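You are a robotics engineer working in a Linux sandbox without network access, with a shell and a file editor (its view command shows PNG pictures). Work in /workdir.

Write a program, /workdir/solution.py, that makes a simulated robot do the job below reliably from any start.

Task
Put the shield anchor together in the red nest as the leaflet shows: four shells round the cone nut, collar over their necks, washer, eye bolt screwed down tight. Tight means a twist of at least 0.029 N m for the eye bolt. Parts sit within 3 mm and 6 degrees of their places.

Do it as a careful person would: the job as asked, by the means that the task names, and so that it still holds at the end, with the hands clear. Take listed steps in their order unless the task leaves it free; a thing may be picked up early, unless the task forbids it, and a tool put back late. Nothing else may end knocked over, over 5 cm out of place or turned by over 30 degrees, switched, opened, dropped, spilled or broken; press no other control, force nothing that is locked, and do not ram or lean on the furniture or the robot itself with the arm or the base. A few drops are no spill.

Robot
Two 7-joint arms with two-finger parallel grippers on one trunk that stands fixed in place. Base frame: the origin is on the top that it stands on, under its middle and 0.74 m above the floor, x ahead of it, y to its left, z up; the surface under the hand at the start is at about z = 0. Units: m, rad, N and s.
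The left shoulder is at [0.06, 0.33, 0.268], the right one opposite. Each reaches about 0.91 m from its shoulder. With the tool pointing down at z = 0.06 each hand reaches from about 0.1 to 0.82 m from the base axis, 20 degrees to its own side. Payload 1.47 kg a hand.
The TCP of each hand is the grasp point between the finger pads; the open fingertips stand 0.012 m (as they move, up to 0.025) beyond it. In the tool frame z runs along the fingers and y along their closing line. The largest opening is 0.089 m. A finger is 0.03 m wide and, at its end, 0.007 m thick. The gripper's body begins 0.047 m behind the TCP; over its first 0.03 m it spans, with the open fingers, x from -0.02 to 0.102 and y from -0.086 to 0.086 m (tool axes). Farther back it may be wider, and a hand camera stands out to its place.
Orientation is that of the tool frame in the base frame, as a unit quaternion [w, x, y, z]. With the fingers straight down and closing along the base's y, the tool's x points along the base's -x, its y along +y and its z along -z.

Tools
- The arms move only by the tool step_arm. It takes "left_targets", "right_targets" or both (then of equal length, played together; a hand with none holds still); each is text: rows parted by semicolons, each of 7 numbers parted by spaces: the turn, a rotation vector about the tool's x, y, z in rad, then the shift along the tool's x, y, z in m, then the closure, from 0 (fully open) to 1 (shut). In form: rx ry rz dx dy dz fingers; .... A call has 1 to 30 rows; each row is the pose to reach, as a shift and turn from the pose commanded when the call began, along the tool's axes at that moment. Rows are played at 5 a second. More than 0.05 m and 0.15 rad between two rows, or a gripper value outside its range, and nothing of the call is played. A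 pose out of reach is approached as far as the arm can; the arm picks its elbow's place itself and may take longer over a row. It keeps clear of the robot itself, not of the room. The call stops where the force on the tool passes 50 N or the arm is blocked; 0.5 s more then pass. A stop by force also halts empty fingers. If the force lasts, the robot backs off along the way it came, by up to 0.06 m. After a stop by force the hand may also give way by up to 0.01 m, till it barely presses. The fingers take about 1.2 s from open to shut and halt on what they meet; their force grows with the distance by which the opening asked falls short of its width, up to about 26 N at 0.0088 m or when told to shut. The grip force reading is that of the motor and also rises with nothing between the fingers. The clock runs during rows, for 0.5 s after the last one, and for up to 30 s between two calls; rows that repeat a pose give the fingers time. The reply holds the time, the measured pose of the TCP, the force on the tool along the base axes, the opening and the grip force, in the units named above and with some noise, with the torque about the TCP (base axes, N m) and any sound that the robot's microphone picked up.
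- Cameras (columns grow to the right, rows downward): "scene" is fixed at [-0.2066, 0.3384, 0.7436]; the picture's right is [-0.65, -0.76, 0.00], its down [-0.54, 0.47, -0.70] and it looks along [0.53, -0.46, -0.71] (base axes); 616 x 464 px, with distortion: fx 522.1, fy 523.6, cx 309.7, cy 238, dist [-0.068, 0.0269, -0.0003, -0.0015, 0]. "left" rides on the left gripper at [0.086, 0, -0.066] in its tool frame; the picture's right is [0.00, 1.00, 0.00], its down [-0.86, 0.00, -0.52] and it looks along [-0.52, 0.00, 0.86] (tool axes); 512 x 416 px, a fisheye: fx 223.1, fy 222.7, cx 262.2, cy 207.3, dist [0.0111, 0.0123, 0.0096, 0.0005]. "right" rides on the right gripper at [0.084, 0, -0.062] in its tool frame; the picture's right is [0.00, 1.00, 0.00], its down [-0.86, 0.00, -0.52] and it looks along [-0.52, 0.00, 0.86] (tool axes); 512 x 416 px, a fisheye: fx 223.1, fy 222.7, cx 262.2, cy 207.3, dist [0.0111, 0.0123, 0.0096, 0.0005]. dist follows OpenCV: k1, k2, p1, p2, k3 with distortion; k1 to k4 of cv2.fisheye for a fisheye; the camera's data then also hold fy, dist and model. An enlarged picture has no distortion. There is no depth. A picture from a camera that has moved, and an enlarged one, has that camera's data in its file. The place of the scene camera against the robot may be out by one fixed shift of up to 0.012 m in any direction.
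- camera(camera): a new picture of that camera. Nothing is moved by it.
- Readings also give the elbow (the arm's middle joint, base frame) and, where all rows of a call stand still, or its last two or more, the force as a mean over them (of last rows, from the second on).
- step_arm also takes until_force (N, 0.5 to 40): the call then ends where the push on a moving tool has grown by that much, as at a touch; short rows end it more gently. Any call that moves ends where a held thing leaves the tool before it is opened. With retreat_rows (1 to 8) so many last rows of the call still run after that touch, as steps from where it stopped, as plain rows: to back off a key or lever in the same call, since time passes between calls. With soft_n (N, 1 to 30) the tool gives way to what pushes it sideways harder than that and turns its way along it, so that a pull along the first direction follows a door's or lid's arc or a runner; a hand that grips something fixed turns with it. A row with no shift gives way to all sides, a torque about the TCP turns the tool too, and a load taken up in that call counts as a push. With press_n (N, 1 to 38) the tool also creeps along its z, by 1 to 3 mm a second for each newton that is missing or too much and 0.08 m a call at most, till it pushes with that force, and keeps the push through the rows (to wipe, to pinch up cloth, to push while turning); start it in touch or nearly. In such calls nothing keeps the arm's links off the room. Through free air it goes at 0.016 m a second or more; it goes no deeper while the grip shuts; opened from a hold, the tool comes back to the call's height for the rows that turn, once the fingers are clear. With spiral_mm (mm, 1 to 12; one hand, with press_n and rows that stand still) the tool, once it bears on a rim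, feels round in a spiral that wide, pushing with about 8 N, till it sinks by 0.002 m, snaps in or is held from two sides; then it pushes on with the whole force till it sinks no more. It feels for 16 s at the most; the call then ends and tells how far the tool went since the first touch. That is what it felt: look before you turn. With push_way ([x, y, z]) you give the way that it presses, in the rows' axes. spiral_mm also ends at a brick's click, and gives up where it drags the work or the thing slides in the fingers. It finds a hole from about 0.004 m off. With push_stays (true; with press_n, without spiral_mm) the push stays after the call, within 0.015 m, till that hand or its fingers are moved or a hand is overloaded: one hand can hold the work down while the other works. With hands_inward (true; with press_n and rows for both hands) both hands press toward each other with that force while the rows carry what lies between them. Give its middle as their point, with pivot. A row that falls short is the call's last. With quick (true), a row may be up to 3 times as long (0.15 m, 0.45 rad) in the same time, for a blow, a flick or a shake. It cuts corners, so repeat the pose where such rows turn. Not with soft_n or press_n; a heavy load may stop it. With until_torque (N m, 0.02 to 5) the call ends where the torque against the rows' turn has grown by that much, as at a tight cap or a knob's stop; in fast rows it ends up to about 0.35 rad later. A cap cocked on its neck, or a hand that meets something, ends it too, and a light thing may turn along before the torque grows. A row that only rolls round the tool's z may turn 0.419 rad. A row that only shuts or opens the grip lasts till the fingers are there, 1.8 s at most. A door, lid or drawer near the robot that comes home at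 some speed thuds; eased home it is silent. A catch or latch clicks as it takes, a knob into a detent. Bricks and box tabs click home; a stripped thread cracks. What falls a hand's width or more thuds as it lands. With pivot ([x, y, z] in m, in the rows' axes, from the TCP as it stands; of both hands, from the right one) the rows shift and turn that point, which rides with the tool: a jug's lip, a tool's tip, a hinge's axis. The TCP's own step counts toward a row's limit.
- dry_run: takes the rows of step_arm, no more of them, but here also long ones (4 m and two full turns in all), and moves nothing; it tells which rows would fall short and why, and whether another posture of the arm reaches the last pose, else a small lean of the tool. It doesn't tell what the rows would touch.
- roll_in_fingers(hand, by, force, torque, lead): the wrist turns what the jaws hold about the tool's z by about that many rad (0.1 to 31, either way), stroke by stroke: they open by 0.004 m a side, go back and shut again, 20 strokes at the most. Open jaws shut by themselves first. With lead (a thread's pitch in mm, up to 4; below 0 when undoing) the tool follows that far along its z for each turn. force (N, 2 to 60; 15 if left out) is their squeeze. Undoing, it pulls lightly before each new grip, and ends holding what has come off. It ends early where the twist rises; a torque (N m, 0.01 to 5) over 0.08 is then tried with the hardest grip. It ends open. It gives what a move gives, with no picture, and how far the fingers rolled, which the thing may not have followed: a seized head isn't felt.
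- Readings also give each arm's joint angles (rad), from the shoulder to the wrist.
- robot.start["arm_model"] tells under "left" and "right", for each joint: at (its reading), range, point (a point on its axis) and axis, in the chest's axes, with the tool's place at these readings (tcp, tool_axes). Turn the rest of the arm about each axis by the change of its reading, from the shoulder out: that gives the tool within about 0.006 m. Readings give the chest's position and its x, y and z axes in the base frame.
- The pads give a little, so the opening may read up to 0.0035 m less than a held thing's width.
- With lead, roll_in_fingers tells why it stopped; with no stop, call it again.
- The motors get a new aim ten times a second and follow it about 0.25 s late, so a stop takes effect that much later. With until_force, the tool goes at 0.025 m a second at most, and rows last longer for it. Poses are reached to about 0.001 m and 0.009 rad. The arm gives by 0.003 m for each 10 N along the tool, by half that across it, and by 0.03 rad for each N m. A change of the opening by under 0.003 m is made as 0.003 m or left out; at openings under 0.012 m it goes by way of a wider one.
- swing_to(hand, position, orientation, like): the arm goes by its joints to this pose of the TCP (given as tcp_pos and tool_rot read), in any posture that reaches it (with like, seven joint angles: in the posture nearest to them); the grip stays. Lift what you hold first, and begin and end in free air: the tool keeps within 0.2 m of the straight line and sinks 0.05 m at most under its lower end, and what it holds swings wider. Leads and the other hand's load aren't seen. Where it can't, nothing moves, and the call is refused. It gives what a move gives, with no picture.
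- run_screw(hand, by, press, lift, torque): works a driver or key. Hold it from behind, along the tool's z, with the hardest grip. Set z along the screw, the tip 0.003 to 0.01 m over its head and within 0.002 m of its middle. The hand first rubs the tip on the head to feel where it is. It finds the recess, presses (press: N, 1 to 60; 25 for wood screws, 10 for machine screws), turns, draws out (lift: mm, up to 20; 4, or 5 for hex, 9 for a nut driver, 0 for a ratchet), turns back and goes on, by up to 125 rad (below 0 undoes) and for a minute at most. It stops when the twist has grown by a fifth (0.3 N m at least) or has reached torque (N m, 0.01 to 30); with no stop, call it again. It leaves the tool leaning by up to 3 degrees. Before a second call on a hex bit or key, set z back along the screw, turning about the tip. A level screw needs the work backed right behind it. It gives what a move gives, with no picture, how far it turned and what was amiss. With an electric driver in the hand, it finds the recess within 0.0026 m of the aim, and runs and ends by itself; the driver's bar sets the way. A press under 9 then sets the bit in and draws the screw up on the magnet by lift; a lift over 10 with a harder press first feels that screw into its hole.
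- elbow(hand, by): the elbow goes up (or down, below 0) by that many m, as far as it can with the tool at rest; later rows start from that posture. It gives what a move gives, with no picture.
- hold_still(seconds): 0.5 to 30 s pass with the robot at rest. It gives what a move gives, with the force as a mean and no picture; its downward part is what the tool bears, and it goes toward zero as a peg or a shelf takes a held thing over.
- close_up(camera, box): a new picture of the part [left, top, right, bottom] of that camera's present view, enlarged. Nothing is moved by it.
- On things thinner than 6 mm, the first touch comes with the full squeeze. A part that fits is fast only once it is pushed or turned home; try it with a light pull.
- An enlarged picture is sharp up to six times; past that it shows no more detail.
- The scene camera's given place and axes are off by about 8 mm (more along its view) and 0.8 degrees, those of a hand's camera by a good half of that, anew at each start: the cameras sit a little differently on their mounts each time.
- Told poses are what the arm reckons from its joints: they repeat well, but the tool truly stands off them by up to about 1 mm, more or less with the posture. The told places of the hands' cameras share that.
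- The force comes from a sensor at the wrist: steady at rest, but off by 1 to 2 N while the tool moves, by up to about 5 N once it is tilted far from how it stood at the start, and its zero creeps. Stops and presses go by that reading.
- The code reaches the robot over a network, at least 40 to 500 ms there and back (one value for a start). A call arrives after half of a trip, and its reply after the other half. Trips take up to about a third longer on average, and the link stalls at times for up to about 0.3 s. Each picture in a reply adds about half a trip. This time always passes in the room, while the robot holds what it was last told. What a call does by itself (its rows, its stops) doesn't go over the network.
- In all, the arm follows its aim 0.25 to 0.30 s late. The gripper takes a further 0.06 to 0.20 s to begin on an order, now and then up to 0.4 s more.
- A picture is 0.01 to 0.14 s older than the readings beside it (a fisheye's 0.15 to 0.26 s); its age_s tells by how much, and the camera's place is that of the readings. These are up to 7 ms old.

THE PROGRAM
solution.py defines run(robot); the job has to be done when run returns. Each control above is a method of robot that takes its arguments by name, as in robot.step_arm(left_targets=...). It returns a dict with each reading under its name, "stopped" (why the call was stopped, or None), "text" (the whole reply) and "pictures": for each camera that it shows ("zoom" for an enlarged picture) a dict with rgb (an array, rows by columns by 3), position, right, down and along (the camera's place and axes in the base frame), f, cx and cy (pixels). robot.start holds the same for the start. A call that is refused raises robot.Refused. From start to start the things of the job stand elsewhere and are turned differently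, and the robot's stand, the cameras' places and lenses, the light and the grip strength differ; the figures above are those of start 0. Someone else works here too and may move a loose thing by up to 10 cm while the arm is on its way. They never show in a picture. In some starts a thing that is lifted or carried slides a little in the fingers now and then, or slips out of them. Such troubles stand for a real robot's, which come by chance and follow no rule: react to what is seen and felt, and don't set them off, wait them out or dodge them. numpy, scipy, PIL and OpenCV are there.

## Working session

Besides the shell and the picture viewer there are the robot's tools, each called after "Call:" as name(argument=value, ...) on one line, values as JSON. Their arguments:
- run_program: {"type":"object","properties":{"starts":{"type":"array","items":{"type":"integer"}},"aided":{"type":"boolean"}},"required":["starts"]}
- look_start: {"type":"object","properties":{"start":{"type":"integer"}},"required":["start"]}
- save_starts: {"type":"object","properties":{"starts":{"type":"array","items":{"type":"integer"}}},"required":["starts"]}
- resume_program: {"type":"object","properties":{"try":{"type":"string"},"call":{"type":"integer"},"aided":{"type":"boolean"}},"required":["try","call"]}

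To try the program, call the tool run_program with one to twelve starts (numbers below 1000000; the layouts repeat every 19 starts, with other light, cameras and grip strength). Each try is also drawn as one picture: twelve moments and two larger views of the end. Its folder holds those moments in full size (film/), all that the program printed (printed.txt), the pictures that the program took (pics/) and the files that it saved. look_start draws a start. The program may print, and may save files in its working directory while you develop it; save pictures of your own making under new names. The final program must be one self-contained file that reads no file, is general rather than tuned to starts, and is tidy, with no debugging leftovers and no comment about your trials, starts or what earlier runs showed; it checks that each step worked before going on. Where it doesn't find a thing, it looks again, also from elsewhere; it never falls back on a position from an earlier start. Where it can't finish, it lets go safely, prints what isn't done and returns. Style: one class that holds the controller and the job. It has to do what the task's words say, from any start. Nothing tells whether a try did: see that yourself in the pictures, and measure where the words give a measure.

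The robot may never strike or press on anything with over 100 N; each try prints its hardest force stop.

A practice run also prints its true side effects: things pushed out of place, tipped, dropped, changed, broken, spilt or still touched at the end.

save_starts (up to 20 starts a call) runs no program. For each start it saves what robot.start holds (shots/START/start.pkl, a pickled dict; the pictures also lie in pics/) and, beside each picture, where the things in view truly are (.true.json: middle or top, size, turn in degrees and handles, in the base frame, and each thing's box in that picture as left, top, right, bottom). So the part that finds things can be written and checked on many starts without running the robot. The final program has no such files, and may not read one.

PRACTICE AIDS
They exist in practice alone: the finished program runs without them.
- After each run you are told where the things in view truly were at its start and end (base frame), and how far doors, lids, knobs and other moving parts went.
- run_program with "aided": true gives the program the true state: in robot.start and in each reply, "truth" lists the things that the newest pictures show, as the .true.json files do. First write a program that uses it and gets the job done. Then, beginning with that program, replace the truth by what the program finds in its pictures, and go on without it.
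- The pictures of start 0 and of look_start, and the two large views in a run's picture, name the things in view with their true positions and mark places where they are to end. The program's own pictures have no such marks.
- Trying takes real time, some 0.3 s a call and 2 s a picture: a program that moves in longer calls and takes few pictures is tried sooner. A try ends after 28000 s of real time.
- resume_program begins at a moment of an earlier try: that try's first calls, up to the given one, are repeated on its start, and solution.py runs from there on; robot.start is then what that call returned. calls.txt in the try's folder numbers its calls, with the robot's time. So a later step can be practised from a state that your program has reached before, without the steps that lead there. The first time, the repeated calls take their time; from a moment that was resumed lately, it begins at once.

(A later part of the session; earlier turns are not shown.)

```bash
cd /workdir && ls && wc -l src/*.py && cat build.sh
```

```text
__pycache__
build.sh
cases
data
dev
ed.py
lg.py
mont.py
pics
runs
shots
solution.py
solution_028.py
solution_033.py
src
src_025
src_026
src_028
src_029
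src_032
src_033
st.py
start0
v
  182 src/p1_geometry.py
  154 src/p2_models.py
  434 src/p3_vision.py
  153 src/p4_motion.py
  890 src/p5_job.py
 1813 total
#!/bin/bash
# ./build.sh dev | final
cd /workdir; cat src/p[1-5]*.py > /tmp/sol.py
[ "$1" = dev ] && cat dev/tail.py >> /tmp/sol.py
python -m py_compile /tmp/sol.py && cp /tmp/sol.py solution.py && wc -l solution.py
```

```bash
cd /workdir && cat src/p1_geometry.py src/p2_models.py
```

```text
"""Puts a shield anchor together: cone nut, four shells, collar, washer and eye bolt.

Lengths are in mm and angles in rad; a pose is a 4 x 4 matrix in the base frame. Every
thing has a small model, whose edges are fitted to the pictures of the hand cameras and
whose solid keeps the hands clear of it.
"""
import re
from functools import lru_cache
from itertools import accumulate
from types import SimpleNamespace as Record

import cv2
import numpy as np
from scipy.spatial.transform import Rotation

PI = np.pi
norm = np.linalg.norm
inverse = np.linalg.inv


# ------------------------------------------------------------------------------- poses

def frame(origin=(0, 0, 0), turn=(0, 0, 0)):
    """The pose, or stack of poses, with this origin and rotation vector."""
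    origin, turn = np.broadcast_arrays(np.asarray(origin, float), np.asarray(turn, float))
    pose = np.zeros(origin.shape[:-1] + (4, 4))
    rotation = Rotation.from_rotvec(turn.reshape(-1, 3).copy()).as_matrix()
    pose[..., :3, :3] = rotation.reshape(origin.shape + (3,))
    pose[..., :3, 3] = origin
    pose[..., 3, 3] = 1
    return pose


def carry(pose, points):
    """Points given in a pose's own axes, in the axes that the pose is given in."""
    origin = pose[..., None, :3, 3] if pose.ndim > 2 else pose[:3, 3]
    return np.asarray(points, float) @ np.swapaxes(pose[..., :3, :3], -1, -2) + origin


def turn_of(pose):
    return Rotation.from_matrix(pose[..., :3, :3]).as_rotvec()


def heading_of(vector):
    return np.arctan2(vector[1], vector[0])


def wrap(angle, period=2 * PI):
    return (angle + period / 2) % period - period / 2


def unit(vectors):
    return vectors / np.maximum(norm(vectors, axis=-1, keepdims=True), 1e-9)


def raised(pose, height):
    return frame((0, 0, height)) @ pose


def downward(origin, heading):
    """A tool pose with the fingers down and the camera towards the heading."""
    return frame(origin, (0, 0, heading)) @ frame(turn=(PI, 0, 0))


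def grid(*axes):
    return np.stack(np.meshgrid(*axes, indexing='ij'), -1).reshape(-1, len(axes))


# ------------------------------------------------------------------------------ shapes
# A shape has edges and a distance function. An edge point is a row of place, direction
# and radius; with a radius it stands for the outline of a rod round that place.

def solid(edges, distance):
    place, radius = edges[:, :3], abs(edges[:, 6:])
    outward = unit(np.cross(edges[:, 3:6], np.random.default_rng(0).normal(size=place.shape)))
    return Record(edges=edges, distance=distance, surface=place + radius * outward,
                  low=(place - radius).min(0) - 1, high=(place + radius).max(0) + 1)


def line(start, end, step, radii=(0, 0)):
    start, end = np.array([*start, radii[0]], float), np.array([*end, radii[1]], float)
    count = max(1, round(norm((end - start)[:3]) / step))
    points = start + (end - start) * ((np.arange(count) + 0.5) / count)[:, None]
    return np.c_[points[:, :3], np.tile(unit((end - start)[:3]), (count, 1)), points[:, 3]]


def arc(radius, height, step, half=PI, thickness=0):
    count = max(6, round(2 * half * radius / step))
    angle = half * (2 * (np.arange(count) + 0.5) / count - 1)
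    x, y, zero = np.cos(angle), np.sin(angle), np.zeros(count)
    return np.c_[radius * x, radius * y, zero + height, -y, x, zero, zero + thickness]


def block(low, high, step=5.0):
    low, high = np.array(low, float), np.array(high, float)
    corners = grid(*zip(low, high))
    edges = [line(a, b, step) for a in corners for b in corners
             if np.sum(a != b) == 1 and np.all(a <= b)]

    def distance(points):
        out = np.maximum(low - points, points - high)
        return norm(np.maximum(out, 0), axis=-1) + np.minimum(out.max(-1), 0)
    return solid(np.vstack(edges), distance)


def lathe(profile, step=2.5, gap=None):
    """A closed (radius, height) outline turned round z; with a gap, a quarter of that."""
    profile = np.array(profile, float)
    sides = list(zip(profile, np.roll(profile, -1, 0)))

    def half(radius):
        return PI if gap is None else PI / 4 - np.arcsin(gap / radius)

    def corner(radius, height, sign):
        return radius * np.cos(half(radius)), sign * radius * np.sin(half(radius)), height

    edges = [arc(radius, height, step, half(radius)) for radius, height in profile if radius]
    for (r0, z0), (r1, z1) in sides:
        for sign in (1, -1):
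            if gap is not None:
                edges.append(line(corner(r0, z0, sign), corner(r1, z1, sign), step))
            elif z1 - z0 > 3 * abs(r1 - r0) and r0:
                edges.append(line((0, 0, z0), (0, 0, z1), step, (sign * r0, sign * r1)))

    def distance(points):
        x, y, z = np.moveaxis(points, -1, 0)
        r, nearest, inside = np.hypot(x, y), np.inf, False
        for (r0, z0), (r1, z1) in sides:
            if r0 or r1:
                dr, dz, pr, pz = r1 - r0, z1 - z0, r - r0, z - z0
                part = np.clip((pr * dr + pz * dz) / (dr * dr + dz * dz), 0, 1)
                nearest = np.minimum(nearest, (pr - part * dr) ** 2 + (pz - part * dz) ** 2)
                inside = inside ^ (((z0 > z) != (z1 > z)) & ((pr * dz - pz * dr) * dz < 0))
        result = np.where(inside, -1, 1) * np.sqrt(nearest)
        return result if gap is None else np.maximum(result, (abs(y) - x) / 2 ** 0.5 + gap)
    return solid(np.vstack(edges), distance)


def post(radius, low, high, step=2.5):
    return lathe([(0, low), (radius, low), (radius, high), (0, high)], step)


def ring(radius, thickness, step=4.0):
    def distance(points):
        x, y, z = np.moveaxis(points, -1, 0)
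        return np.hypot(np.hypot(x, y) - radius, z) - thickness
    edges = [arc(radius, 0, step, thickness=sign * thickness) for sign in (1, -1)]
    return solid(np.vstack(edges), distance)


def moved(shape, origin=(0, 0, 0), turn=(0, 0, 0)):
    pose = frame(origin, turn)
    back, edges = inverse(pose), shape.edges
    return solid(np.c_[carry(pose, edges[:, :3]), edges[:, 3:6] @ pose[:3, :3].T, edges[:, 6]],
                 lambda points: shape.distance(carry(back, points)))


def joined(*shapes):
    return solid(np.vstack([shape.edges for shape in shapes]),
                 lambda points: np.min([shape.distance(points) for shape in shapes], 0))


def drilled(shape, hole):
    return solid(np.vstack([shape.edges, hole.edges[shape.distance(hole.edges[:, :3]) < 0.1]]),
                 lambda points: np.maximum(shape.distance(points), -hole.distance(points)))


def distance_to(things, points, limit):
    """How far each point lies from the nearest of the things, up to the limit."""
    nearest = np.full(np.shape(points)[:-1], float(limit))
    low, high = (bound(points, tuple(range(points.ndim - 1)), initial=start)
                 for bound, start in ((np.min, 1e6), (np.max, -1e6)))
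    for item in things:
        shape = item.shape
        corners = carry(item.pose, grid(*zip(shape.low, shape.high)))
        if np.all(corners.min(0) < high + limit) and np.all(corners.max(0) > low - limit):
            local = carry(inverse(item.pose), points)
            near = np.all((local > shape.low - limit) & (local < shape.high + limit), -1)
            nearest[near] = np.minimum(nearest[near], shape.distance(local[near]))
    return nearest


# ------------------------------------------------------------------------------ models

OPEN = 88.8                       # the widest opening of the fingers
WIDE = 75.0                       # an opening at which the fingers clear the eye all round
PAD_GIVE = 4.0                    # by how much the opening may read less than what is held
PITCH = 2.0                       # of the eye bolt's thread
STROKE = (1.9, -1.7)              # the tool's twists between which it turns the eye
TIGHT = 0.029                     # the least twist of the eye bolt, in N m
WIND_UP = 0.26                    # how far past whole turns from where it was put in the eye bolt comes tight
ELBOW_ROOM = 480.0                # how far out to its side an elbow may go with no fear of a wall
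HOME = (-0.57, -0.87, 0.14, 2.48, 0.11, 1.52, 1.08)        # the joint angles of a parked arm, its elbow tucked in
ELBOW_OUT = (0.5, -1.04, -0.49, 2.46, -0.42, 1.66, 1.77)   # the same, its elbow held away from the other arm
LYING = (0, PI / 2, 0)            # the turn that lays a part's own z along x
FLIPPED = (PI, 0, 0)
SPINS = np.arange(-PI, PI, PI / 12)
LEANS = (0, -0.16, 0.16, -0.32, 0.32, -0.6, 0.6)


def fingertip(width):
    """How far the fingertips stand beyond the TCP at this opening."""
    return np.sqrt(55 ** 2 - ((width - 17) / 2) ** 2) - 31


def finger_outline():
    """Those edges of the open fingers that the hand's own camera sees well."""
    ends = [((16.7, 2.5, 0), (16.7, 6.4, 0), 1), ((16.7, 6.94, -2), (16.7, 6.94, -35), 2.5),
            ((16.7, 2.5, -37.3), (16.7, 6.4, -37.3), 1.3), ((15.5, 0, -5), (15.5, 0, -33), 3.5),
            ((-13.7, 0, -4), (-13.7, 0, -33), 2.5), ((11, 0, 1.18), (-11, 0, 1.18), 2.2),
            ((11, 0, -36.1), (-11, 0, -36.1), 2.8)]
    edges = np.vstack([line(*end) for end in ends]) + (0, 44.35, 8.66, 0, 0, 0, 0)
    return solid(np.vstack([edges, edges * (1, -1, 1, 1, -1, 1, 1)]), lambda points: np.ones(len(points)))


@lru_cache(None)
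def hand_shape(width):
    """The fingers, their links, the body, the camera and the wrist, in the tool frame."""
    y, z = width / 2, fingertip(width)
    finger = joined(block((-15, y, z - 38), (15, y + 7, z), 4),
                    block((-8, y + 7, z - 38), (8, y + 14, z - 11), 6),
                    block((-13, y, z - 56), (13, y + 22, z - 38), 8),
                    block((-17, 0.6 * y + 5, -47), (17, 0.85 * y + 38, z - 56), 10))
    return joined(finger, moved(finger, turn=(0, 0, PI)),
                  block((-20, -0.6 * y - 59, -80), (20, 0.6 * y + 59, -47), 12),
                  block((-38, -58, -150), (38, 58, -72), 16),
                  block((66, -17, -82), (102, 17, -47), 12),
                  block((38, -9, -130), (92, 9, -82), 16),
                  post(48, -300, -150, 30))


def kind(shape, colour='brass', rests=(), twins=(), headings=(-PI, PI), step=3.0, round=False, **handling):
    """What is known of a sort of thing: its shape, its colour, the ways it may lie, and the
    turns about its middle after which it looks much the same.

    A part also has its seat, the height at which it ends up in the nest; the heights over
    that at which it enters and is let go; and its grips.
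    """
    points = np.random.default_rng(0).uniform(shape.low - 6, shape.high + 6, (40000, 3))
    depth, corners = shape.distance(points), shape.edges[:, :3]
    return Record(shape=shape, colour=colour, rests=rests or [frame()], twins=twins, headings=headings,
                  step=step, round=round, size=norm(np.ptp(corners, axis=0) + 14) / 2,
                  middle=(corners.min(0) + corners.max(0)) / 2, body=points[depth < 0][:48],
                  halo=points[(depth > 4) & (depth < 7)][:48], **handling)


def grip(end, centre, bite, width, spins=SPINS, leans=(0,), shifts=(0,), fuss=1):
    """A way to hold a part: by which end and where, how far the fingertips go past that, and the
    width between them; how it may be turned about the part's axis, leant, and shifted up the
    axis; and how much a lean speaks against it."""
    return Record(end=end, centre=np.array(centre), bite=bite, width=width, fuss=fuss,
                  ways=grid(spins, leans, shifts))


SHELL_SLOTS = [frame((x - 9.5, y, 14)) for x in (-34, 34) for y in (-32, 32)]
WASHER_PEG = frame((34, -36, 23))

MAST_FOOT = kind(joined(post(47, 0, 55, 8), post(34, 55, 84, 8), block((-125, -26, 84), (70, 26, 105))))
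MAST = kind(post(22, 105, 600, 15))
ARM_FOOT = kind(lathe([(0, 0), (64, 0), (64, 12), (50, 12), (50, 180), (85, 200), (85, 320), (0, 320)], 12))
NEST = kind(joined(drilled(block((-22, -22, 8.5), (22, 22, 37), 4),
                           lathe([(0, 12.5), (13.15, 12.5), (13.15, 35), (15.45, 37), (15.45, 40), (0, 40)], 3)),
                   block((-22, -54, 0), (22, 54, 8.5)),
                   *[moved(post(7.5, 8.5, 14, 8), (0, y, 0)) for y in (-38, 38)]),
            'red', headings=(-PI / 2, PI / 2), step=4.0)
SHELL_HOLDER = kind(joined(block((-62, -58, 0), (62, 58, 14), 8),
                           *[block((x - 8.8, y - 15, 14), (x + 8.8, y + 15, 38), 10)
                             for x in (-34, 34) for y in (-32, 32)]),
                    headings=(PI / 2, 3 * PI / 2), step=6.0)
BOLT_HOLDER = kind(joined(block((-66, -66, 0), (66, 66, 14), 8),
                          drilled(block((12, 12, 14), (60, 60, 58), 6), moved(post(8.4, 14, 58.05, 4), (36, 36, 0))),
                          moved(post(5.3, 14, 28, 6), (34, -36, 0))), step=6.0)
LEAFLET = kind(moved(block((0, -211, 0), (2, 211, 298), 14), (0, 0, 3), (0, 0.52, 0)),
               None, headings=(-0.5, 0.5), step=16.0)

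NUT = kind(lathe([(8.5, 0), (13, 0), (13, 5), (10.8, 5), (9.4, 35), (8.5, 35)], 2.0),
           rests=[frame(), frame((0, 0, 35), FLIPPED), frame((-17, 0, 13.5), (0, PI / 2 + 0.12, 0))],
           round=True, seat=12.5, entry=28, release=0,
           grips=[grip('top', (0, 0, 35), 9, 19.4, leans=LEANS), grip('bottom', (0, 0, 0), 9, 26),
                  grip('side', (0, 0, 6), 8, 26, leans=LEANS, shifts=(0, -10, 10))])
SHELL = kind(lathe([(11, 0), *[(12.8, rib) for rib in (0, 8, 16, 24, 32)], (12.8, 82), (11.1, 82), (11.1, 90),
                    (9.5, 92), (8.3, 92), (8.3, 33), (9.7, 30)], 2.0, gap=0.55),
             rests=[frame((-46, 0, 12.8), LYING), frame((46, 0, -6.2), (0, -PI / 2, 0)), frame()],
             twins=PI * np.eye(3), seat=17.5, entry=25, release=10.5,
             grips=[grip('top', (8.68, 0, 92), 8, 4.8, (PI / 2, -PI / 2), (0, -0.25, 0.25), fuss=14),
                    grip('bottom', (10.5, 0, 0), 8, 4.6, (PI / 2, -PI / 2)),
                    *[grip('side', (9.4, 0, 40), 6, width, grid((spin, spin + PI), (-0.4, -0.2, 0, 0.2, 0.4)).sum(1),
                           LEANS, (0, -16, -32, 20, 42)) for spin, width in ((0, 17.3), (PI / 2, 6.6))]])
SLEEVE = kind(post(12.8, 38, 99))                                 # the four shells together in the nest
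COLLAR = kind(lathe([(11.3, 0), (13.15, 0), (13.15, 11), (12.15, 12), (8.7, 12), (8.7, 10), (11.3, 10)], 2.0),
              rests=[frame(), frame((0, 0, 12), FLIPPED), frame((-6, 0, 13.15), LYING)], twins=[FLIPPED],
              round=True, seat=99.5, entry=13, release=0,
              grips=[grip('top', (0, 0, 12), 9, 26.3, leans=LEANS), grip('bottom', (0, 0, 0), 4, 26.3),
                     grip('side', (0, 0, -11), 8, 26.3, shifts=(0, 8, 17, 26))])
WASHER = kind(lathe([(8.5, 0), (15, 0), (15, 3), (8.5, 3)], 2.0),
              rests=[frame(), frame((-1.5, 0, 15), LYING)], round=True, seat=111.5, entry=7, release=0,
              grips=[grip('top', (0, 0, 3), 7, 30, leans=LEANS),
                     grip('side', (0, 0, -13), 6, 30, leans=LEANS, shifts=(6, 14, 22))])
BOLT = kind(joined(lathe([(0, -80), (6.8, -80), (7.8, -78.5), (7.8, 0), (17.5, 0), (17.5, 4), (11, 11), (0, 11)], 3),
                   moved(ring(24.3, 6.2), (0, 0, 36.5), (PI / 2, 0, 0))),
            rests=[*[frame((0, 0, 17.5), LYING) @ frame(turn=(0, 0, PI / 2 + roll)) for roll in (-0.4, 0, 0.4)],
                   frame((0, 0, 80))],
            seat=115.5, entry=82, release=12,
            grips=[grip('top', (0, 0, 67), 32, 12.4, (0, PI)),
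                   grip('side', (0, 0, -21), 9, 15.2, leans=LEANS, shifts=(0, -12, -24, -36))])


def thing(name, sort, pose=None):
    return Record(name=name, kind=sort, shape=sort.shape, pose=pose, match=0.0)


def adopt(item, found):
    item.pose, item.match = found.pose, found.match


def middle(item):
    return carry(item.pose, item.kind.middle)


def turned(pose, sort, turn):
    """The pose of such a thing after a turn about its middle, given in its own axes."""
    return pose @ frame(sort.middle, turn) @ frame(-sort.middle)


def top(item):
    return carry(item.pose, item.kind.grips[0].centre)


def loosened(item, shift, tilt, spin=None, lift=None, axes=None):
    """The thing, with the slack for a fit: sideways, up, and about the level and upright axes."""
    item.axes = frame(middle(item)) if axes is None else axes
    item.slack = np.array([shift, shift, shift if lift is None else lift,
                           tilt, tilt, tilt if spin is None else spin])
    return item
```

```bash
cd /workdir && sed -n 1,330p src/p3_vision.py
```

```text
# ---------------------------------------------------------------------------- pictures

def camera_pose(picture):
    left, _, right = np.linalg.svd(np.array([picture[key] for key in ('right', 'down', 'along')]).T)
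    pose = frame(1000 * np.array(picture['position']))
    pose[:3, :3] = left @ right
    return pose


def project(lens, camera, points):
    """The pixels at which a camera in this pose shows the points."""
    x, y, z = np.moveaxis(carry(inverse(camera), points), -1, 0)
    side = np.maximum(np.hypot(x, y), 1e-9)
    angle = np.minimum(np.arctan2(side, z), 1.5)
    if lens.get('model') == 'fisheye':
        scale = angle * np.polyval([*lens['dist'][::-1], 1], angle ** 2) / side
    else:
        scale = np.tan(angle) / side
    return np.stack([lens['cx'] + lens['f'] * x * scale,
                     lens['cy'] + lens.get('fy', lens['f']) * y * scale], -1)


def features(rgb):
    """Brightness, redness and yellowness, as logarithms so that the exposure drops out."""
    red, green, blue = np.moveaxis(np.log(cv2.GaussianBlur(rgb.astype(np.float32), (0, 0), 0.8) + 20), -1, 0)
    return np.dstack([(red + green + blue) / 3, 2 * (red - green), 2 * (green - blue)])


def inside(view, pixels, margin=4):
    size = np.array(view.image.shape[1::-1])
    return np.all((pixels > margin) & (pixels < size - 1 - margin), -1)


def outline(edges, eye):
    """The edge points as they show from the eye, which is given in the shape's own axes."""
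    place, along, radius = edges[:, :3], edges[:, 3:6], edges[:, 6:]
    towards = eye[..., None, :] - place
    towards -= along * np.sum(towards * along, -1, keepdims=True)
    lean = np.clip(radius / norm(towards, axis=-1, keepdims=True), -1, 1)
    towards = unit(towards)
    return place + radius * (lean * towards + np.sqrt(1 - lean ** 2) * np.cross(along, towards))


def hidden(things, eye, points):
    """Which of the points the things hide from the eye."""
    steps = np.cumsum(np.minimum(0.4 * 1.2 ** np.arange(48), 6))
    reach = np.minimum(steps, norm(eye - points, axis=1)[:, None] - 55)
    samples = points[:, None] + unit(eye - points)[:, None] * reach[..., None]
    return distance_to(things, samples, 0).min(1) < -0.15


def visible_edges(thing, view, others=()):
    eye = view.camera[:3, 3]
    points = carry(thing.pose, outline(thing.shape.edges, carry(inverse(thing.pose), eye)))
    shown = inside(view, project(view.lens, view.camera, points))
    shown[shown] = ~hidden([thing, *others], eye, points[shown])
    return thing.shape.edges[shown]


def edge_pixels(view, edges, pose):
    """Place, pixel and normal in the picture of each edge point, for a pose or a stack of them."""
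    eye = (inverse(pose) @ view.camera)[..., :3, 3]
    local = outline(edges, eye)
    points = carry(pose, local)
    pixels = project(view.lens, view.camera, points)
    along = unit(project(view.lens, view.camera, carry(pose, local + 0.1 * edges[:, 3:6])) - pixels)
    return points, pixels, along[..., ::-1] * (1, -1)


def nearest_edge(image, pixels, normals, reach):
    """Offset along each normal, in pixels, and weight of the likeliest edge within the reach."""
    offsets = np.arange(-reach - 1, reach + 1.01, 0.5)
    across = pixels[:, None] + normals[:, None] * offsets[:, None]
    along = normals[:, None, ::-1] * (1, -1)
    profile = np.mean([cv2.remap(image, (across + step * along).astype(np.float32), None, cv2.INTER_LINEAR,
                                 borderMode=cv2.BORDER_REPLICATE) for step in (-2, 0, 2)], 0)
    slope = norm(profile[:, 2:] - profile[:, :-2], axis=2)
    before, middle, after, offsets = slope[:, :-2], slope[:, 1:-1], slope[:, 2:], offsets[2:-2]
    merit = ((middle >= before) & (middle >= after)) * np.sqrt(middle) * np.exp(-0.7 * (offsets / reach) ** 2)
    best = np.arange(len(pixels)), merit.argmax(1)
    bend = np.minimum(before[best] - 2 * middle[best] + after[best], -1e-6)
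    offset = offsets[best[1]] + np.clip(0.25 * (before[best] - after[best]) / bend, -0.5, 0.5)
    return offset, np.clip((middle[best] - 0.015) / 0.06, 0, 1) * (merit[best] > 0)


def fit(things, views, reaches, others=()):
    """Moves the things so that their edges fall on those in the views.

    A thing gives way by about its slack, three lengths and three angles in the frame that
    it names as its axes, and each view by about its drift. The reaches say, round by round,
    how far in mm to look for an edge. Each thing is told its match: the share of its
    visible edges that were found. The views are given back as shifted.
    """
    count = 6 * len(things)
    stiffness = np.concatenate([thing.slack for thing in things] + [[view.drift] * 3 for view in views]) ** -2.0
    total = np.zeros(len(stiffness))
    pivots = [thing.axes.copy() for thing in things]
    starts = [thing.pose.copy() for thing in things]
    views = [Record(**{**vars(view), 'camera': view.camera.copy()}) for view in views]
    for thing in things:
        thing.match = 0
    for reach in reaches:
        rows = []
        for j, view in enumerate(views):
            for i, thing in enumerate(things):
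                edges = visible_edges(thing, view, [*things[:i], *things[i + 1:], *others, *view.hands])
                if not len(edges):
                    continue
                points, pixels, normals = edge_pixels(view, edges, thing.pose)
                moves = project(view.lens, view.camera, points + 0.01 * np.eye(3)[:, None]) - pixels
                pull = np.sum(moves * normals, -1).T / 0.01
                scale = np.median(norm(pull, axis=1))
                span = np.clip(round(reach * scale), 2, 40)
                offset, weight = nearest_edge(view.image, pixels, normals, span)
                axes, centre = pivots[i][:3, :3], carry(pivots[i], total[6 * i:6 * i + 3])
                slopes = np.zeros((len(points), len(total)))
                slopes[:, 6 * i:6 * i + 6] = np.c_[pull @ axes, np.cross(points - centre, pull) @ axes]
                slopes[:, count + 3 * j:count + 3 * j + 3] = -pull
                one = np.ones(len(points))
                rows.append((slopes, offset, weight, one * max(0.7, span / 5), one * max(1.0, 0.3 * scale), one * i))
        if not rows:
            break
        slopes, offset, weight, width, tolerance, owner = (np.concatenate(column) for column in zip(*rows))
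        step = np.zeros(len(total))
        for _ in range(10):
            trust = weight / (1 + ((offset - slopes @ step) / width) ** 2) / (2 * width) ** 2
            step = np.linalg.solve(slopes.T @ (slopes * trust[:, None]) + np.diag(stiffness),
                                   slopes.T @ (trust * offset) - stiffness * total)
        total += step
        for j, view in enumerate(views):
            view.camera[:3, 3] += step[count + 3 * j:count + 3 * j + 3]
        found = (abs(offset - slopes @ step) < tolerance) & (weight > 0.15)
        for i, thing in enumerate(things):
            change = frame(total[6 * i:6 * i + 3], total[6 * i + 3:6 * i + 6])
            thing.pose = pivots[i] @ change @ inverse(pivots[i]) @ starts[i]
            thing.match = found[owner == i].sum() / max(np.sum(owner == i), 1)
    return views


def edge_field(view, blur):
    """Per pixel, how clear an edge is near, with its direction as twice the angle."""
    blur = 1.5 ** max(0, round(np.log(blur) / np.log(1.5)))
    if blur not in view.fields:
        x, y = (cv2.Sobel(view.image, -1, *order, scale=1 / 8) for order in ((1, 0), (0, 1)))
        field = np.dstack([np.sum(x * x - y * y, 2), np.sum(2 * x * y, 2)])
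        field /= norm(field, axis=2, keepdims=True) + 0.03 ** 2
        field[view.blind] = 0
        field = cv2.GaussianBlur(field, (0, 0), blur) * np.hypot(1, blur / 1.5)
        view.fields[blur] = (field / np.maximum(norm(field, axis=2, keepdims=True), 1)).astype(np.float16)
    return view.fields[blur]


def look_up(view, image, pixels):
    """The image's values at the pixels, and zero outside the picture."""
    shown = inside(view, pixels, 1)
    column, row = np.moveaxis(np.where(shown[..., None], pixels + 0.5, 0).astype(int), -1, 0)
    values = image[row, column]
    values[~shown] = 0
    return values


def edge_score(poses, views, edges, blur):
    """For each pose, how well the edges given per view lie on edges there, to within the blur in mm."""
    if len(poses) > 400:
        return np.concatenate([edge_score(half, views, edges, blur) for half in np.array_split(poses, 2)])
    score = np.zeros(len(poses))
    for view, some in zip(views, edges):
        if len(some):
            points, pixels, normals = edge_pixels(view, some[::len(some) // 120 + 1], poses)
            scale = view.lens['f'] / norm(points[0].mean(0) - view.camera[:3, 3])
            field = look_up(view, edge_field(view, blur * scale), pixels)
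            x, y = np.moveaxis(normals, -1, 0)
            score += np.mean(field[..., 0] * (x * x - y * y) + field[..., 1] * 2 * x * y, 1)
    return score


def lengthwise(edges):
    return abs(edges[:, 5]) > 0.7


def telling(sort, edges):
    """The edges to go by. A shell's long sides say little of where it ends, so its cross edges get an equal say."""
    groups = edges[lengthwise(edges)], edges[~lengthwise(edges)]
    if sort is SHELL and all(map(len, groups)):
        return np.vstack([group[np.arange(40) * len(group) // 40] for group in groups])
    return edges


def align(item, views, others=(), count=300):
    """Brings a thing near its edges from as far off as its slack, by trying ever closer poses."""
    random = np.random.default_rng(0)
    edges = [telling(item.kind, visible_edges(item, view, [*others, *view.hands])) for view in views]
    blur = max(item.slack[:3].max(), item.slack[3:5].max() * item.kind.size / 2) * (300 / count) ** (1 / 4)
    twists = np.zeros((1, 6))
    for share in (1, 0.5, 0.25, 0.12):
        twists = np.vstack([twists, random.choice(twists, count) + random.normal(0, share * item.slack, (count, 6))])
        poses = item.axes @ frame(twists[:, :3], twists[:, 3:]) @ inverse(item.axes) @ item.pose
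        score = edge_score(poses, views, edges, 0.3 * share * blur)
        order = np.argsort(0.004 * np.sum((twists / item.slack) ** 2, 1) - score / len(views))
        twists = twists[order[:count // 25]]
    item.pose = poses[order[0]]


def prove(item, views, reaches, others, beside=()):
    """Fits a thing and those beside it, and lowers a match that rests on the grain of the pictures, since true
    edges also run the model's way, or on a shell's long sides alone."""
    views = fit([item, *beside], views, reaches, others)
    edges = [visible_edges(item, view, [*beside, *others, *view.hands]) for view in views]

    def clarity(edges):
        scores = [edge_score(item.pose[None], [view], [some], 0.15)[0] * len(some) for view, some in zip(views, edges)]
        return sum(scores) / max(sum(map(len, edges)), 1)

    item.match = min(item.match, 0.1 + clarity(edges))
    if item.kind is SHELL:
        item.match = min(item.match, 0.28 + clarity([some[~lengthwise(some)] for some in edges]))


def try_twins(item, turns, views, others):
    """Turns a thing about its middle, if it fits better so."""
    for pose in [turned(item.pose, item.kind, turn) for turn in turns]:
        twin = loosened(thing('', item.kind, pose), 1.5, 0.1)
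        align(twin, views, others)
        prove(twin, views, (2, 1.5, 1, 0.8), others)
        if twin.match > item.match + 0.03:
            adopt(item, twin)


def track(item, beside, views, others):
    """Fits a thing and those beside it; if it does not match, looks for it three times as far round."""
    start, slack, outcomes = item.pose, item.slack, []
    item.match = 0
    for widening in (1, 3) if views else ():
        item.pose, item.slack = start, widening * slack
        align(item, views, [*beside, *others], 300 * widening)
        prove(item, views, (2, 1.2, 0.8, 0.5), others, beside)
        outcomes.append((item.match, item.pose))
        item.match, item.pose = max(outcomes, key=lambda outcome: outcome[0])
        if item.match > 0.55:
            break


def cover(mask, view, item):
    """Fills in where the view shows the thing."""
    pixels = edge_pixels(view, item.shape.edges, item.pose)[1]
    cv2.fillConvexPoly(mask, cv2.convexHull(np.round(pixels).astype(np.int32)), 1)


def colour_map(view, colour, others):
    """Per pixel of a wide view: 1 for that colour, -1 for the bare table, 0 for the rest and the others."""
    pixels = project(view.lens, view.camera, grid(np.arange(50, 400, 10), np.arange(-420, 420, 10), [0]))
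    samples = look_up(view, view.image, pixels)
    table = np.median(samples[samples[:, 0] > 0.85 * np.percentile(samples[:, 0], 90)], 0)
    bright, red, yellow = np.moveaxis(view.image - table, -1, 0)
    own = red > 0.6 if colour == 'red' else (red > 0.11) & (red < 0.7)
    bare = (abs(red) < 0.07) & (yellow > -0.15) & (bright > -0.7)
    covered = np.zeros(own.shape, np.uint8)
    covered[round(0.78 * len(covered)):] = 1                      # the gripper's own body
    for item in others:
        cover(covered, view, item)
    return (own * 1.0 - bare) * (cv2.dilate(covered, np.ones((3, 3))) == 0)


def evidence(views, maps, points):
    """From -1 to 1: whether the views agree that something of the maps' colour is at the points."""
    if len(points) > 20000:
        return np.concatenate([evidence(views, maps, half) for half in np.array_split(points, 2)])
    votes = np.array([look_up(view, image, project(view.lens, view.camera, points))
                      for view, image in zip(views, maps)])
    return np.clip((votes.sum(0) + np.minimum(votes, 0).sum(0)) / np.maximum(abs(votes).sum(0), 2), -1, 1)


def brass_patches(views, others):
    """Places on the table, each as an array of cells and a height, at which some small unknown brass thing is."""
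    maps = [colour_map(view, 'brass', others) for view in views]
    cells = np.stack(np.meshgrid(np.arange(-150, 650, 3.0), np.arange(-500, 520, 3.0), indexing='ij'), -1)
    taken = np.zeros(cells.shape[:2], bool)
    for height in (4, 10, 17):
        points = np.dstack([cells, np.full(taken.shape, height)])
        taken |= (evidence(views, maps, points) > 0.55) & (distance_to(others, points, 4) > 3)
    count, labels = cv2.connectedComponents(cv2.dilate(taken.astype(np.uint8), np.ones((5, 5))))
    for label in range(1, count):
        if 6 < taken[labels == label].sum() < 900:
            patch = cells[labels == label]
            yield patch, 140 if evidence(views, maps, np.insert(patch, 2, 70, 1)).max() > 0.55 else 20


def refine(item, views, others):
    """Fits a thing that is roughly known, first as it lies and then with leave to tilt."""
    step = item.kind.step
    align(loosened(item, step, 0.002, step / item.kind.size, 0.2), views, others)
    fit([loosened(item, step, 0.002, 0.2, 0.2)], views, (step, step / 2, step / 3), others)
    if hasattr(item.kind, 'seat') and item.match > 0.25:
        tilted = Record(**vars(item))
        align(loosened(tilted, 2, 4 / item.kind.size), views, others)
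        fit([loosened(tilted, 2, 0.2)], views, (2, 1.5, 1), others)
        tilted.pose = raised(tilted.pose, -surface([tilted])[:, 2].min())
        fit([loosened(tilted, 2, 0.05, 0.1, 0.1)], views, (1.5, 1), others)
        if tilted.match > item.match + 0.04:
            adopt(item, tilted)
        if item.kind is SHELL:
            prove(loosened(item, 0.5, 0.01), views, (1.5, 1), others)
        try_twins(item, item.kind.twins, views, others)
    return item


def guesses(sort, cells, views, others):
    """Ways in which such a thing may lie over the cells, and how well each agrees with the colours seen."""
    if sort.colour is None:
        poses = np.concatenate([frame(np.c_[cells, 0 * cells[:, 0]], (0, 0, heading))
                                for heading in np.arange(*sort.headings, sort.step / sort.size)])
        return poses, np.zeros(len(poses))
    maps = [colour_map(view, sort.colour, others) for view in views]
    poses = [np.zeros((0, 4, 4))]
    for rest in sort.rests:
        core = carry(rest, sort.body)
        core = core[np.argmin(norm(core[:, :2], axis=1) + 0.5 * core[:, 2])]
        points = np.c_[cells, np.full(len(cells), core[2])]
        points = points[evidence(views, maps, points) > 0.2]
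        round_part = sort.round and abs(rest[2, 2]) > 0.9
        headings = [0] if round_part else np.arange(*sort.headings, 1.5 * sort.step / sort.size)
        poses += [frame(points, (0, 0, heading)) @ frame(-core) @ rest for heading in headings]
    poses = np.concatenate(poses)
    for samples, keep in ((4, 10000), (12, 1500)):
        poses = poses[np.argsort(-evidence(views, maps, carry(poses, sort.body[:samples])).mean(1))[:keep]]
    body, halo = carry(poses, sort.body), carry(poses, sort.halo)
    score = np.where(distance_to(others, body, 0) < -1, -1, evidence(views, maps, body)).mean(1)
    score -= 0.5 * ((evidence(views, maps, halo) > 0.5) & (halo[..., 2] > 0)).mean(1)
    keep = np.argsort(-score)[:300]
    return poses[keep], score[keep]
```

```bash
cd /workdir && sed -n 330,440p src/p3_vision.py; cat src/p4_motion.py
```

```text
    return poses[keep], score[keep]


def search(sort, cells, wide, close, others):
    """How such a thing best lies over the cells: guessed in the wide views, proved in the close ones."""
    poses, score = guesses(sort, cells, wide, others)
    found = []
    if len(poses):
        score += 2 * edge_score(poses, close, [sort.shape.edges] * len(close), sort.step / 2) / len(close)
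    while len(found) < 4 and score.max(initial=0) > 0.1 and not any(item.match > 0.8 for item in found):
        best = poses[score.argmax()]
        found.append(refine(thing('', sort, best), close, others))
        found[-1].merit = found[-1].match + 0.3 * score.max()
        probe = sort.body[:, 2:] * (0, 0, 1) if sort.round else sort.body
        score[norm(carry(poses, probe) - carry(best, probe), axis=-1).mean(1) < 3 * sort.step] = 0
    return max(found, key=lambda item: item.merit, default=Record(match=0, merit=0))


def without_edges_of(things, view):
    """The view, blind to the edges of these things and to what is drawn on the leaflet."""
    blind = np.zeros(view.image.shape[:2], np.uint8)
    for item in things:
        if item.kind is LEAFLET:
            cover(blind, view, item)
        edges = visible_edges(item, view, [other for other in things if other is not item])
        if len(edges):
            points, pixels, normals = edge_pixels(view, edges, item.pose)
            scale = view.lens['f'] / norm(points.mean(0) - view.camera[:3, 3])
            along = 5 * scale * normals[:, ::-1] * (1, -1)
            strokes = np.round(np.stack([pixels - along, pixels + along], 1)).astype(np.int32)
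            cv2.polylines(blind, strokes, False, 1, round(2 * scale + 1))
    return Record(**{**vars(view), 'fields': {}, 'blind': blind > 0})


def search_aloft(sort, fixture, views, others):
    """How such a part best lies on or against the fixture: random poses, let down onto what is
    there, are bred for the edges that nothing else explains."""
    random, span = np.random.default_rng(0), fixture.kind.size + sort.size / 2
    views = [fit([loosened(Record(**vars(fixture)), 0.01, 1e-4)], [view], (4, 2.5, 1.5))[0] for view in views]
    views = [without_edges_of(others, view) for view in views]
    corner, steps, levels = middle(fixture)[:2] - 180, np.arange(0, 360, 3), np.arange(1, 125, 2)
    filled = [distance_to(others, grid([corner[0] + x], corner[1] + steps, levels), 0) < 0 for x in steps]
    heights = (np.reshape(filled, (len(steps), len(steps), -1)) * (levels + 1)).max(-1)
    skin = random.choice(sort.shape.surface, 60)

    def let_down(poses):
        points = carry(poses, skin)
        cell = np.clip(np.round((points[..., :2] - corner) / 3).astype(int), 0, len(steps) - 1)
        poses[:, 2, 3] += (heights[cell[..., 0], cell[..., 1]] - points[..., 2]).max(1)
        return poses

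    count = 24000
    places = middle(fixture) + random.uniform(-span, span, (count, 3))
    tilts = random.normal(0, 0.5, (count, 3)) * (random.random((count, 1)) < 0.7)
    headings = random.uniform(-PI, PI, (count, 1)) * (0, 0, 1)
    poses = frame(places, headings) @ frame(turn=tilts) @ random.choice(sort.rests, count)
    edges = [random.choice(sort.shape.edges, 40)] * len(views)
    for blur, keep in ((3, 300), (2, 150), (1.3, 60), (0.9, 30), (0.6, 30)):
        poses = np.concatenate([let_down(some) for some in np.array_split(poses, 10)])
        parents = poses[np.argsort(-edge_score(poses, views, edges, blur))[:keep]]
        pivots = frame(np.repeat(carry(parents, sort.middle[None])[:, 0], 20, 0))
        change = frame(random.normal(0, blur, (len(pivots), 3)), random.normal(0, blur / sort.size, (len(pivots), 3)))
        poses = np.concatenate([parents, pivots @ change @ inverse(pivots) @ np.repeat(parents, 20, 0)])
    found = loosened(thing('', sort, parents[0]), 2, 3 / sort.size)
    track(found, [], views, others)
    try_twins(found, sort.twins, views, others)
    return found


def brass_only(view):
    """The view, blind to all edges but those of brass things."""
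    redness = cv2.GaussianBlur(view.image[..., 1], (0, 0), 1.5)
    brass = np.uint8(redness > np.percentile(redness, 25) + 0.16)
    return Record(**{**vars(view), 'fields': {}, 'blind': cv2.dilate(brass, np.ones((5, 5))) == 0})


def search_in_hand(hand, views):
    """How a shell best lies between the pads: it may have slid or swung, and be any way round."""
    found = [thing('', SHELL, hand.pose @ turned(hand.hold, SHELL, turn)) for turn in [(0, 0, 0), *SHELL.twins]]
    for item in found:
        item.axes, item.slack = frame(middle(item), turn_of(hand.pose)), np.array([9, 0.7, 5, 0.2, 0.2, 0.005])
        align(item, views, count=4000)
        item.axes, item.slack = frame(middle(item), turn_of(hand.pose)), np.array([1.5, 0.7, 1.5, 0.1, 0.03, 0.005])
        track(item, [], views, [])
    return max(found, key=lambda item: item.match)


def has_room(item, others):
    """Whether the thing can be where it seems to be: not sunk in the table or in another thing."""
    sunk = distance_to(others, carry(item.pose, item.kind.body), 0) < -1
    return sunk.mean() < 0.15 and surface([item])[:, 2].min() > -5


def seam_direction(sleeve, view):
    """Where the seam that faces the camera lies: a complex number at four times its heading."""
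    headings = heading_of(view.camera[:3, 3] - sleeve.pose[:3, 3]) + np.arange(-0.87, 0.87, 0.01)
    strips = grid([12.8], (-1.5, 0, 1.5), np.arange(55, 95, 2))
    points = carry(sleeve.pose @ frame(turn=headings[:, None] * (0, 0, 1)), strips)
    colours = look_up(view, view.image, project(view.lens, view.camera, points))
    left, centre, right = np.split(colours, 3, axis=1)
    contrast = np.sqrt(np.maximum(np.sum((centre - left) * (centre - right), -1), 0)).mean(1)
    weights = np.maximum(contrast - 0.6 * contrast.max(), 0)
    return np.average(np.exp(4j * headings), weights=weights + 1e-9) * min(1, contrast.max() / 0.08)


# ------------------------------------------------------------------------------ motion

def polar(hand, pose):
    """Reach, azimuth and height of the TCP from the arm's foot, and the tool's twist and tilt there."""
    offset = pose[:2, 3] - hand.foot[:2]
    local = frame(turn=(0, 0, -heading_of(offset))) @ pose
    axis = np.cross((0, 0, -1), local[:3, 2])
    tilt = unit(axis) * np.arctan2(norm(axis), -local[2, 2])
    twist = heading_of((frame(turn=-tilt) @ local)[:, 0])
    return np.array([norm(offset), heading_of(offset), pose[2, 3], twist, *tilt[:2]])


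def stretch(hand, pose):
    """How far the wrist is from a comfortable reach; under 1 is easy."""
    return ((polar(hand, backed(pose, 200))[0] - 400) / 260) ** 4


def strain(hand, pose):
    """How awkward a tool pose is for this arm, by reach, twist and tilt."""
    twist, sideways, inward = polar(hand, pose)[3:]
    return stretch(hand, pose) + (twist / 2.2) ** 6 + sideways ** 2 + (2 if inward > 0 else 1) * inward ** 2


def arm_of(model, chest):
    """The arm's joints and its tool in the base frame, at the joint angles that the model names."""
    tool = frame(1000 * np.add(model['tcp'], chest))
    tool[:3, :3] = np.transpose(model['tool_axes'])
    return Record(angles=np.array(model['at']), points=1000 * np.add(model['point'], chest),
                  axes=np.array(model['axis']), tool=tool)


def forecast(hand, poses):
    """How far out to its side the elbow goes, how sharply it folds and how nearly straight the wrist
    gets, as the arm follows the poses with the least turn of its joints."""
    arm, angles, elbow, fold, wrist = hand.arm, hand.joints, 0, 0, PI
    for pose in [*poses, poses[-1]]:
        turns = frame(arm.points, arm.axes * (angles - arm.angles)[:, None]) @ frame(-arm.points)
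        links = np.array(list(accumulate(turns, np.matmul)))
        points = carry(links, arm.points[:, None])[:, 0]
        axes = np.einsum('nij,nj->ni', links[:, :3, :3], arm.axes)
        forearm = points[4] + axes[4] * np.dot(points[3] - points[4], axes[4])
        elbow = max(elbow, hand.side * points[3, 1], hand.side * forearm[1])
        tool = links[-1] @ arm.tool
        slopes = np.c_[np.cross(axes, tool[:3, 3] - points), axes].T
        wanted = np.r_[(pose - tool)[:3, 3], turn_of(pose @ inverse(tool))]
        angles = angles + np.clip(np.linalg.lstsq(slopes, wanted, rcond=None)[0], -0.4, 0.4)
        fold, wrist = max(fold, angles[3]), min(wrist, angles[5])
    return elbow, fold, wrist


def parked(hand):
    return downward((280, 410 * hand.side, 310), hand.side * PI / 2)


def in_rows(path, step):
    """Poses along a path, a function of the share of the way, close enough to be rows of a call."""
    poses = path(np.linspace(0, 1, 21)[:, None])
    moves = inverse(poses[:-1]) @ poses[1:]
    count = int(20 * max(norm(moves[:, :3, 3], axis=1).max() / step, norm(turn_of(moves), axis=1).max() / 0.13)) + 1
    return list(path(np.arange(1, count + 1)[:, None] / count))


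def straight(start, goal, step=40):
    move = inverse(start) @ goal
    return in_rows(lambda share: start @ frame(share * move[:3, 3], share * turn_of(move)), step)


def sweep(hand, start, goal):
    """A way round the arm's foot, on which the wrist does not pass its end stop."""
    first, last = polar(hand, start), polar(hand, goal)
    wrist = hand.side * hand.joints[6]
    first[3] = wrist + wrap(first[3] - wrist)

    def path(share):
        reach, azimuth, height, twist, sideways, inward = (first + share * (last - first)).T
        zero = 0 * reach
        return (frame(hand.foot, np.c_[zero, zero, azimuth])
                @ frame(np.c_[reach, zero, height], np.c_[sideways, inward, zero])
                @ frame(turn=np.c_[zero, zero, twist]) @ frame(turn=FLIPPED))
    return in_rows(path, 42)


def helix(start, angle, pitch, step):
    """Poses that roll the tool by the angle, while it follows a thread of that pitch."""
    angles = np.linspace(0, angle, int(abs(angle) / step) + 2)[1:, None]
    return list(start @ frame(angles * (0, 0, pitch / (2 * PI)), angles * (0, 0, 1)))


def backed(pose, distance):
    """The tool pose, drawn back along the fingers."""
    return pose @ frame((0, 0, -distance))


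def apart(first, second):
    """How far two poses lie apart, with a turn counted by what it moves 100 mm from the origin."""
    move = inverse(first) @ second
    return norm(move[:3, 3]) + 100 * norm(turn_of(move))


def surface(things):
    return np.vstack([carry(item.pose, item.shape.surface) for item in things])


def clearance(bodies, poses, obstacles):
    """The least gap, up to 30 mm, between the obstacles and the bodies carried through the poses."""
    poses = np.array(poses)
    return min(distance_to(obstacles, carry(poses, surface(bodies)), 30).min(),
               distance_to(bodies, carry(inverse(poses), surface(obstacles)), 30).min())


def grip_poses(part, hold):
    """Tool poses in the part's frame for that way to hold it, each with the end that it leaves
    the hand with ('any' if no hand could take the top from it) and what speaks against it."""
    facing = {'top': (0, 0, 0), 'side': PI * unit(np.array([1, 0, 1])), 'bottom': FLIPPED}[hold.end]
    for spin, lean, shift in hold.ways:
        room = 40 * max(lean, 0) * (part.kind is BOLT)            # for a finger that leans towards the eye
        site = frame(hold.centre + (0, 0, shift - room), (0, 0, spin)) @ frame(turn=facing)
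        tip = downward((0, 0, -hold.bite), 0) @ frame(turn=(0, lean, 0))
        pose = site @ tip @ frame((8 * np.sign(lean), 0, -fingertip(hold.width)))
        awkward = hold.end == 'side' and (shift > 0 or abs(lean) > 0.5)
        end = 'any' if awkward else hold.end
        doubt = (hold.fuss + (lean < -0.5)) * lean ** 2 + 0.05 * (lean != 0) + abs(shift) / 20 + 2.5 * awkward
        yield pose, end, doubt
        if hold.end == 'side':
            yield pose @ frame(turn=(0, 0, PI)), end, doubt + 1.2


def top_grips(part):
    """A few of the tool poses for taking the part by its top."""
    return [pose for pose, _, _ in grip_poses(part, part.kind.grips[0])][::1 + 12 * part.kind.round]


def passable(part, grip, width):
    """Whether a hand that holds the part so leaves the other room to take it by the top."""
    giver = Record(shape=hand_shape(round(width)), pose=grip)
    taker = Record(shape=hand_shape(round(part.kind.grips[0].width + 15)), pose=frame())
    return any(clearance([taker], [backed(pose, 45), pose], [giver]) > 6 for pose in top_grips(part))


def plumbed(goal, width):
    """The tool pose, set upright about the fingertips if it is nearly so."""
    if goal[2, 2] > -np.cos(0.13):
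        return goal
    return backed(downward(carry(goal, (0, 0, fingertip(width))), heading_of(goal[:, 0])), fingertip(width))


def shortfall(goal, hold, obstacles):
    """By how much the fingers have to stop short of the goal, to stay off what the part lies on."""
    lifts = np.arange(0, hold.bite, 0.5)
    tips = grid((-15, 0, 15), np.outer((-1, 1), hold.width / 2 + np.array([0, 5, 11])).ravel(), [fingertip(hold.width)])
    points = carry(goal, tips - lifts[:, None, None] * (0, 0, 1))
    gaps = np.minimum(distance_to(obstacles, points, 1), points[..., 2]).min(1)
    return min(lifts[gaps > 0.3], default=hold.bite)
```

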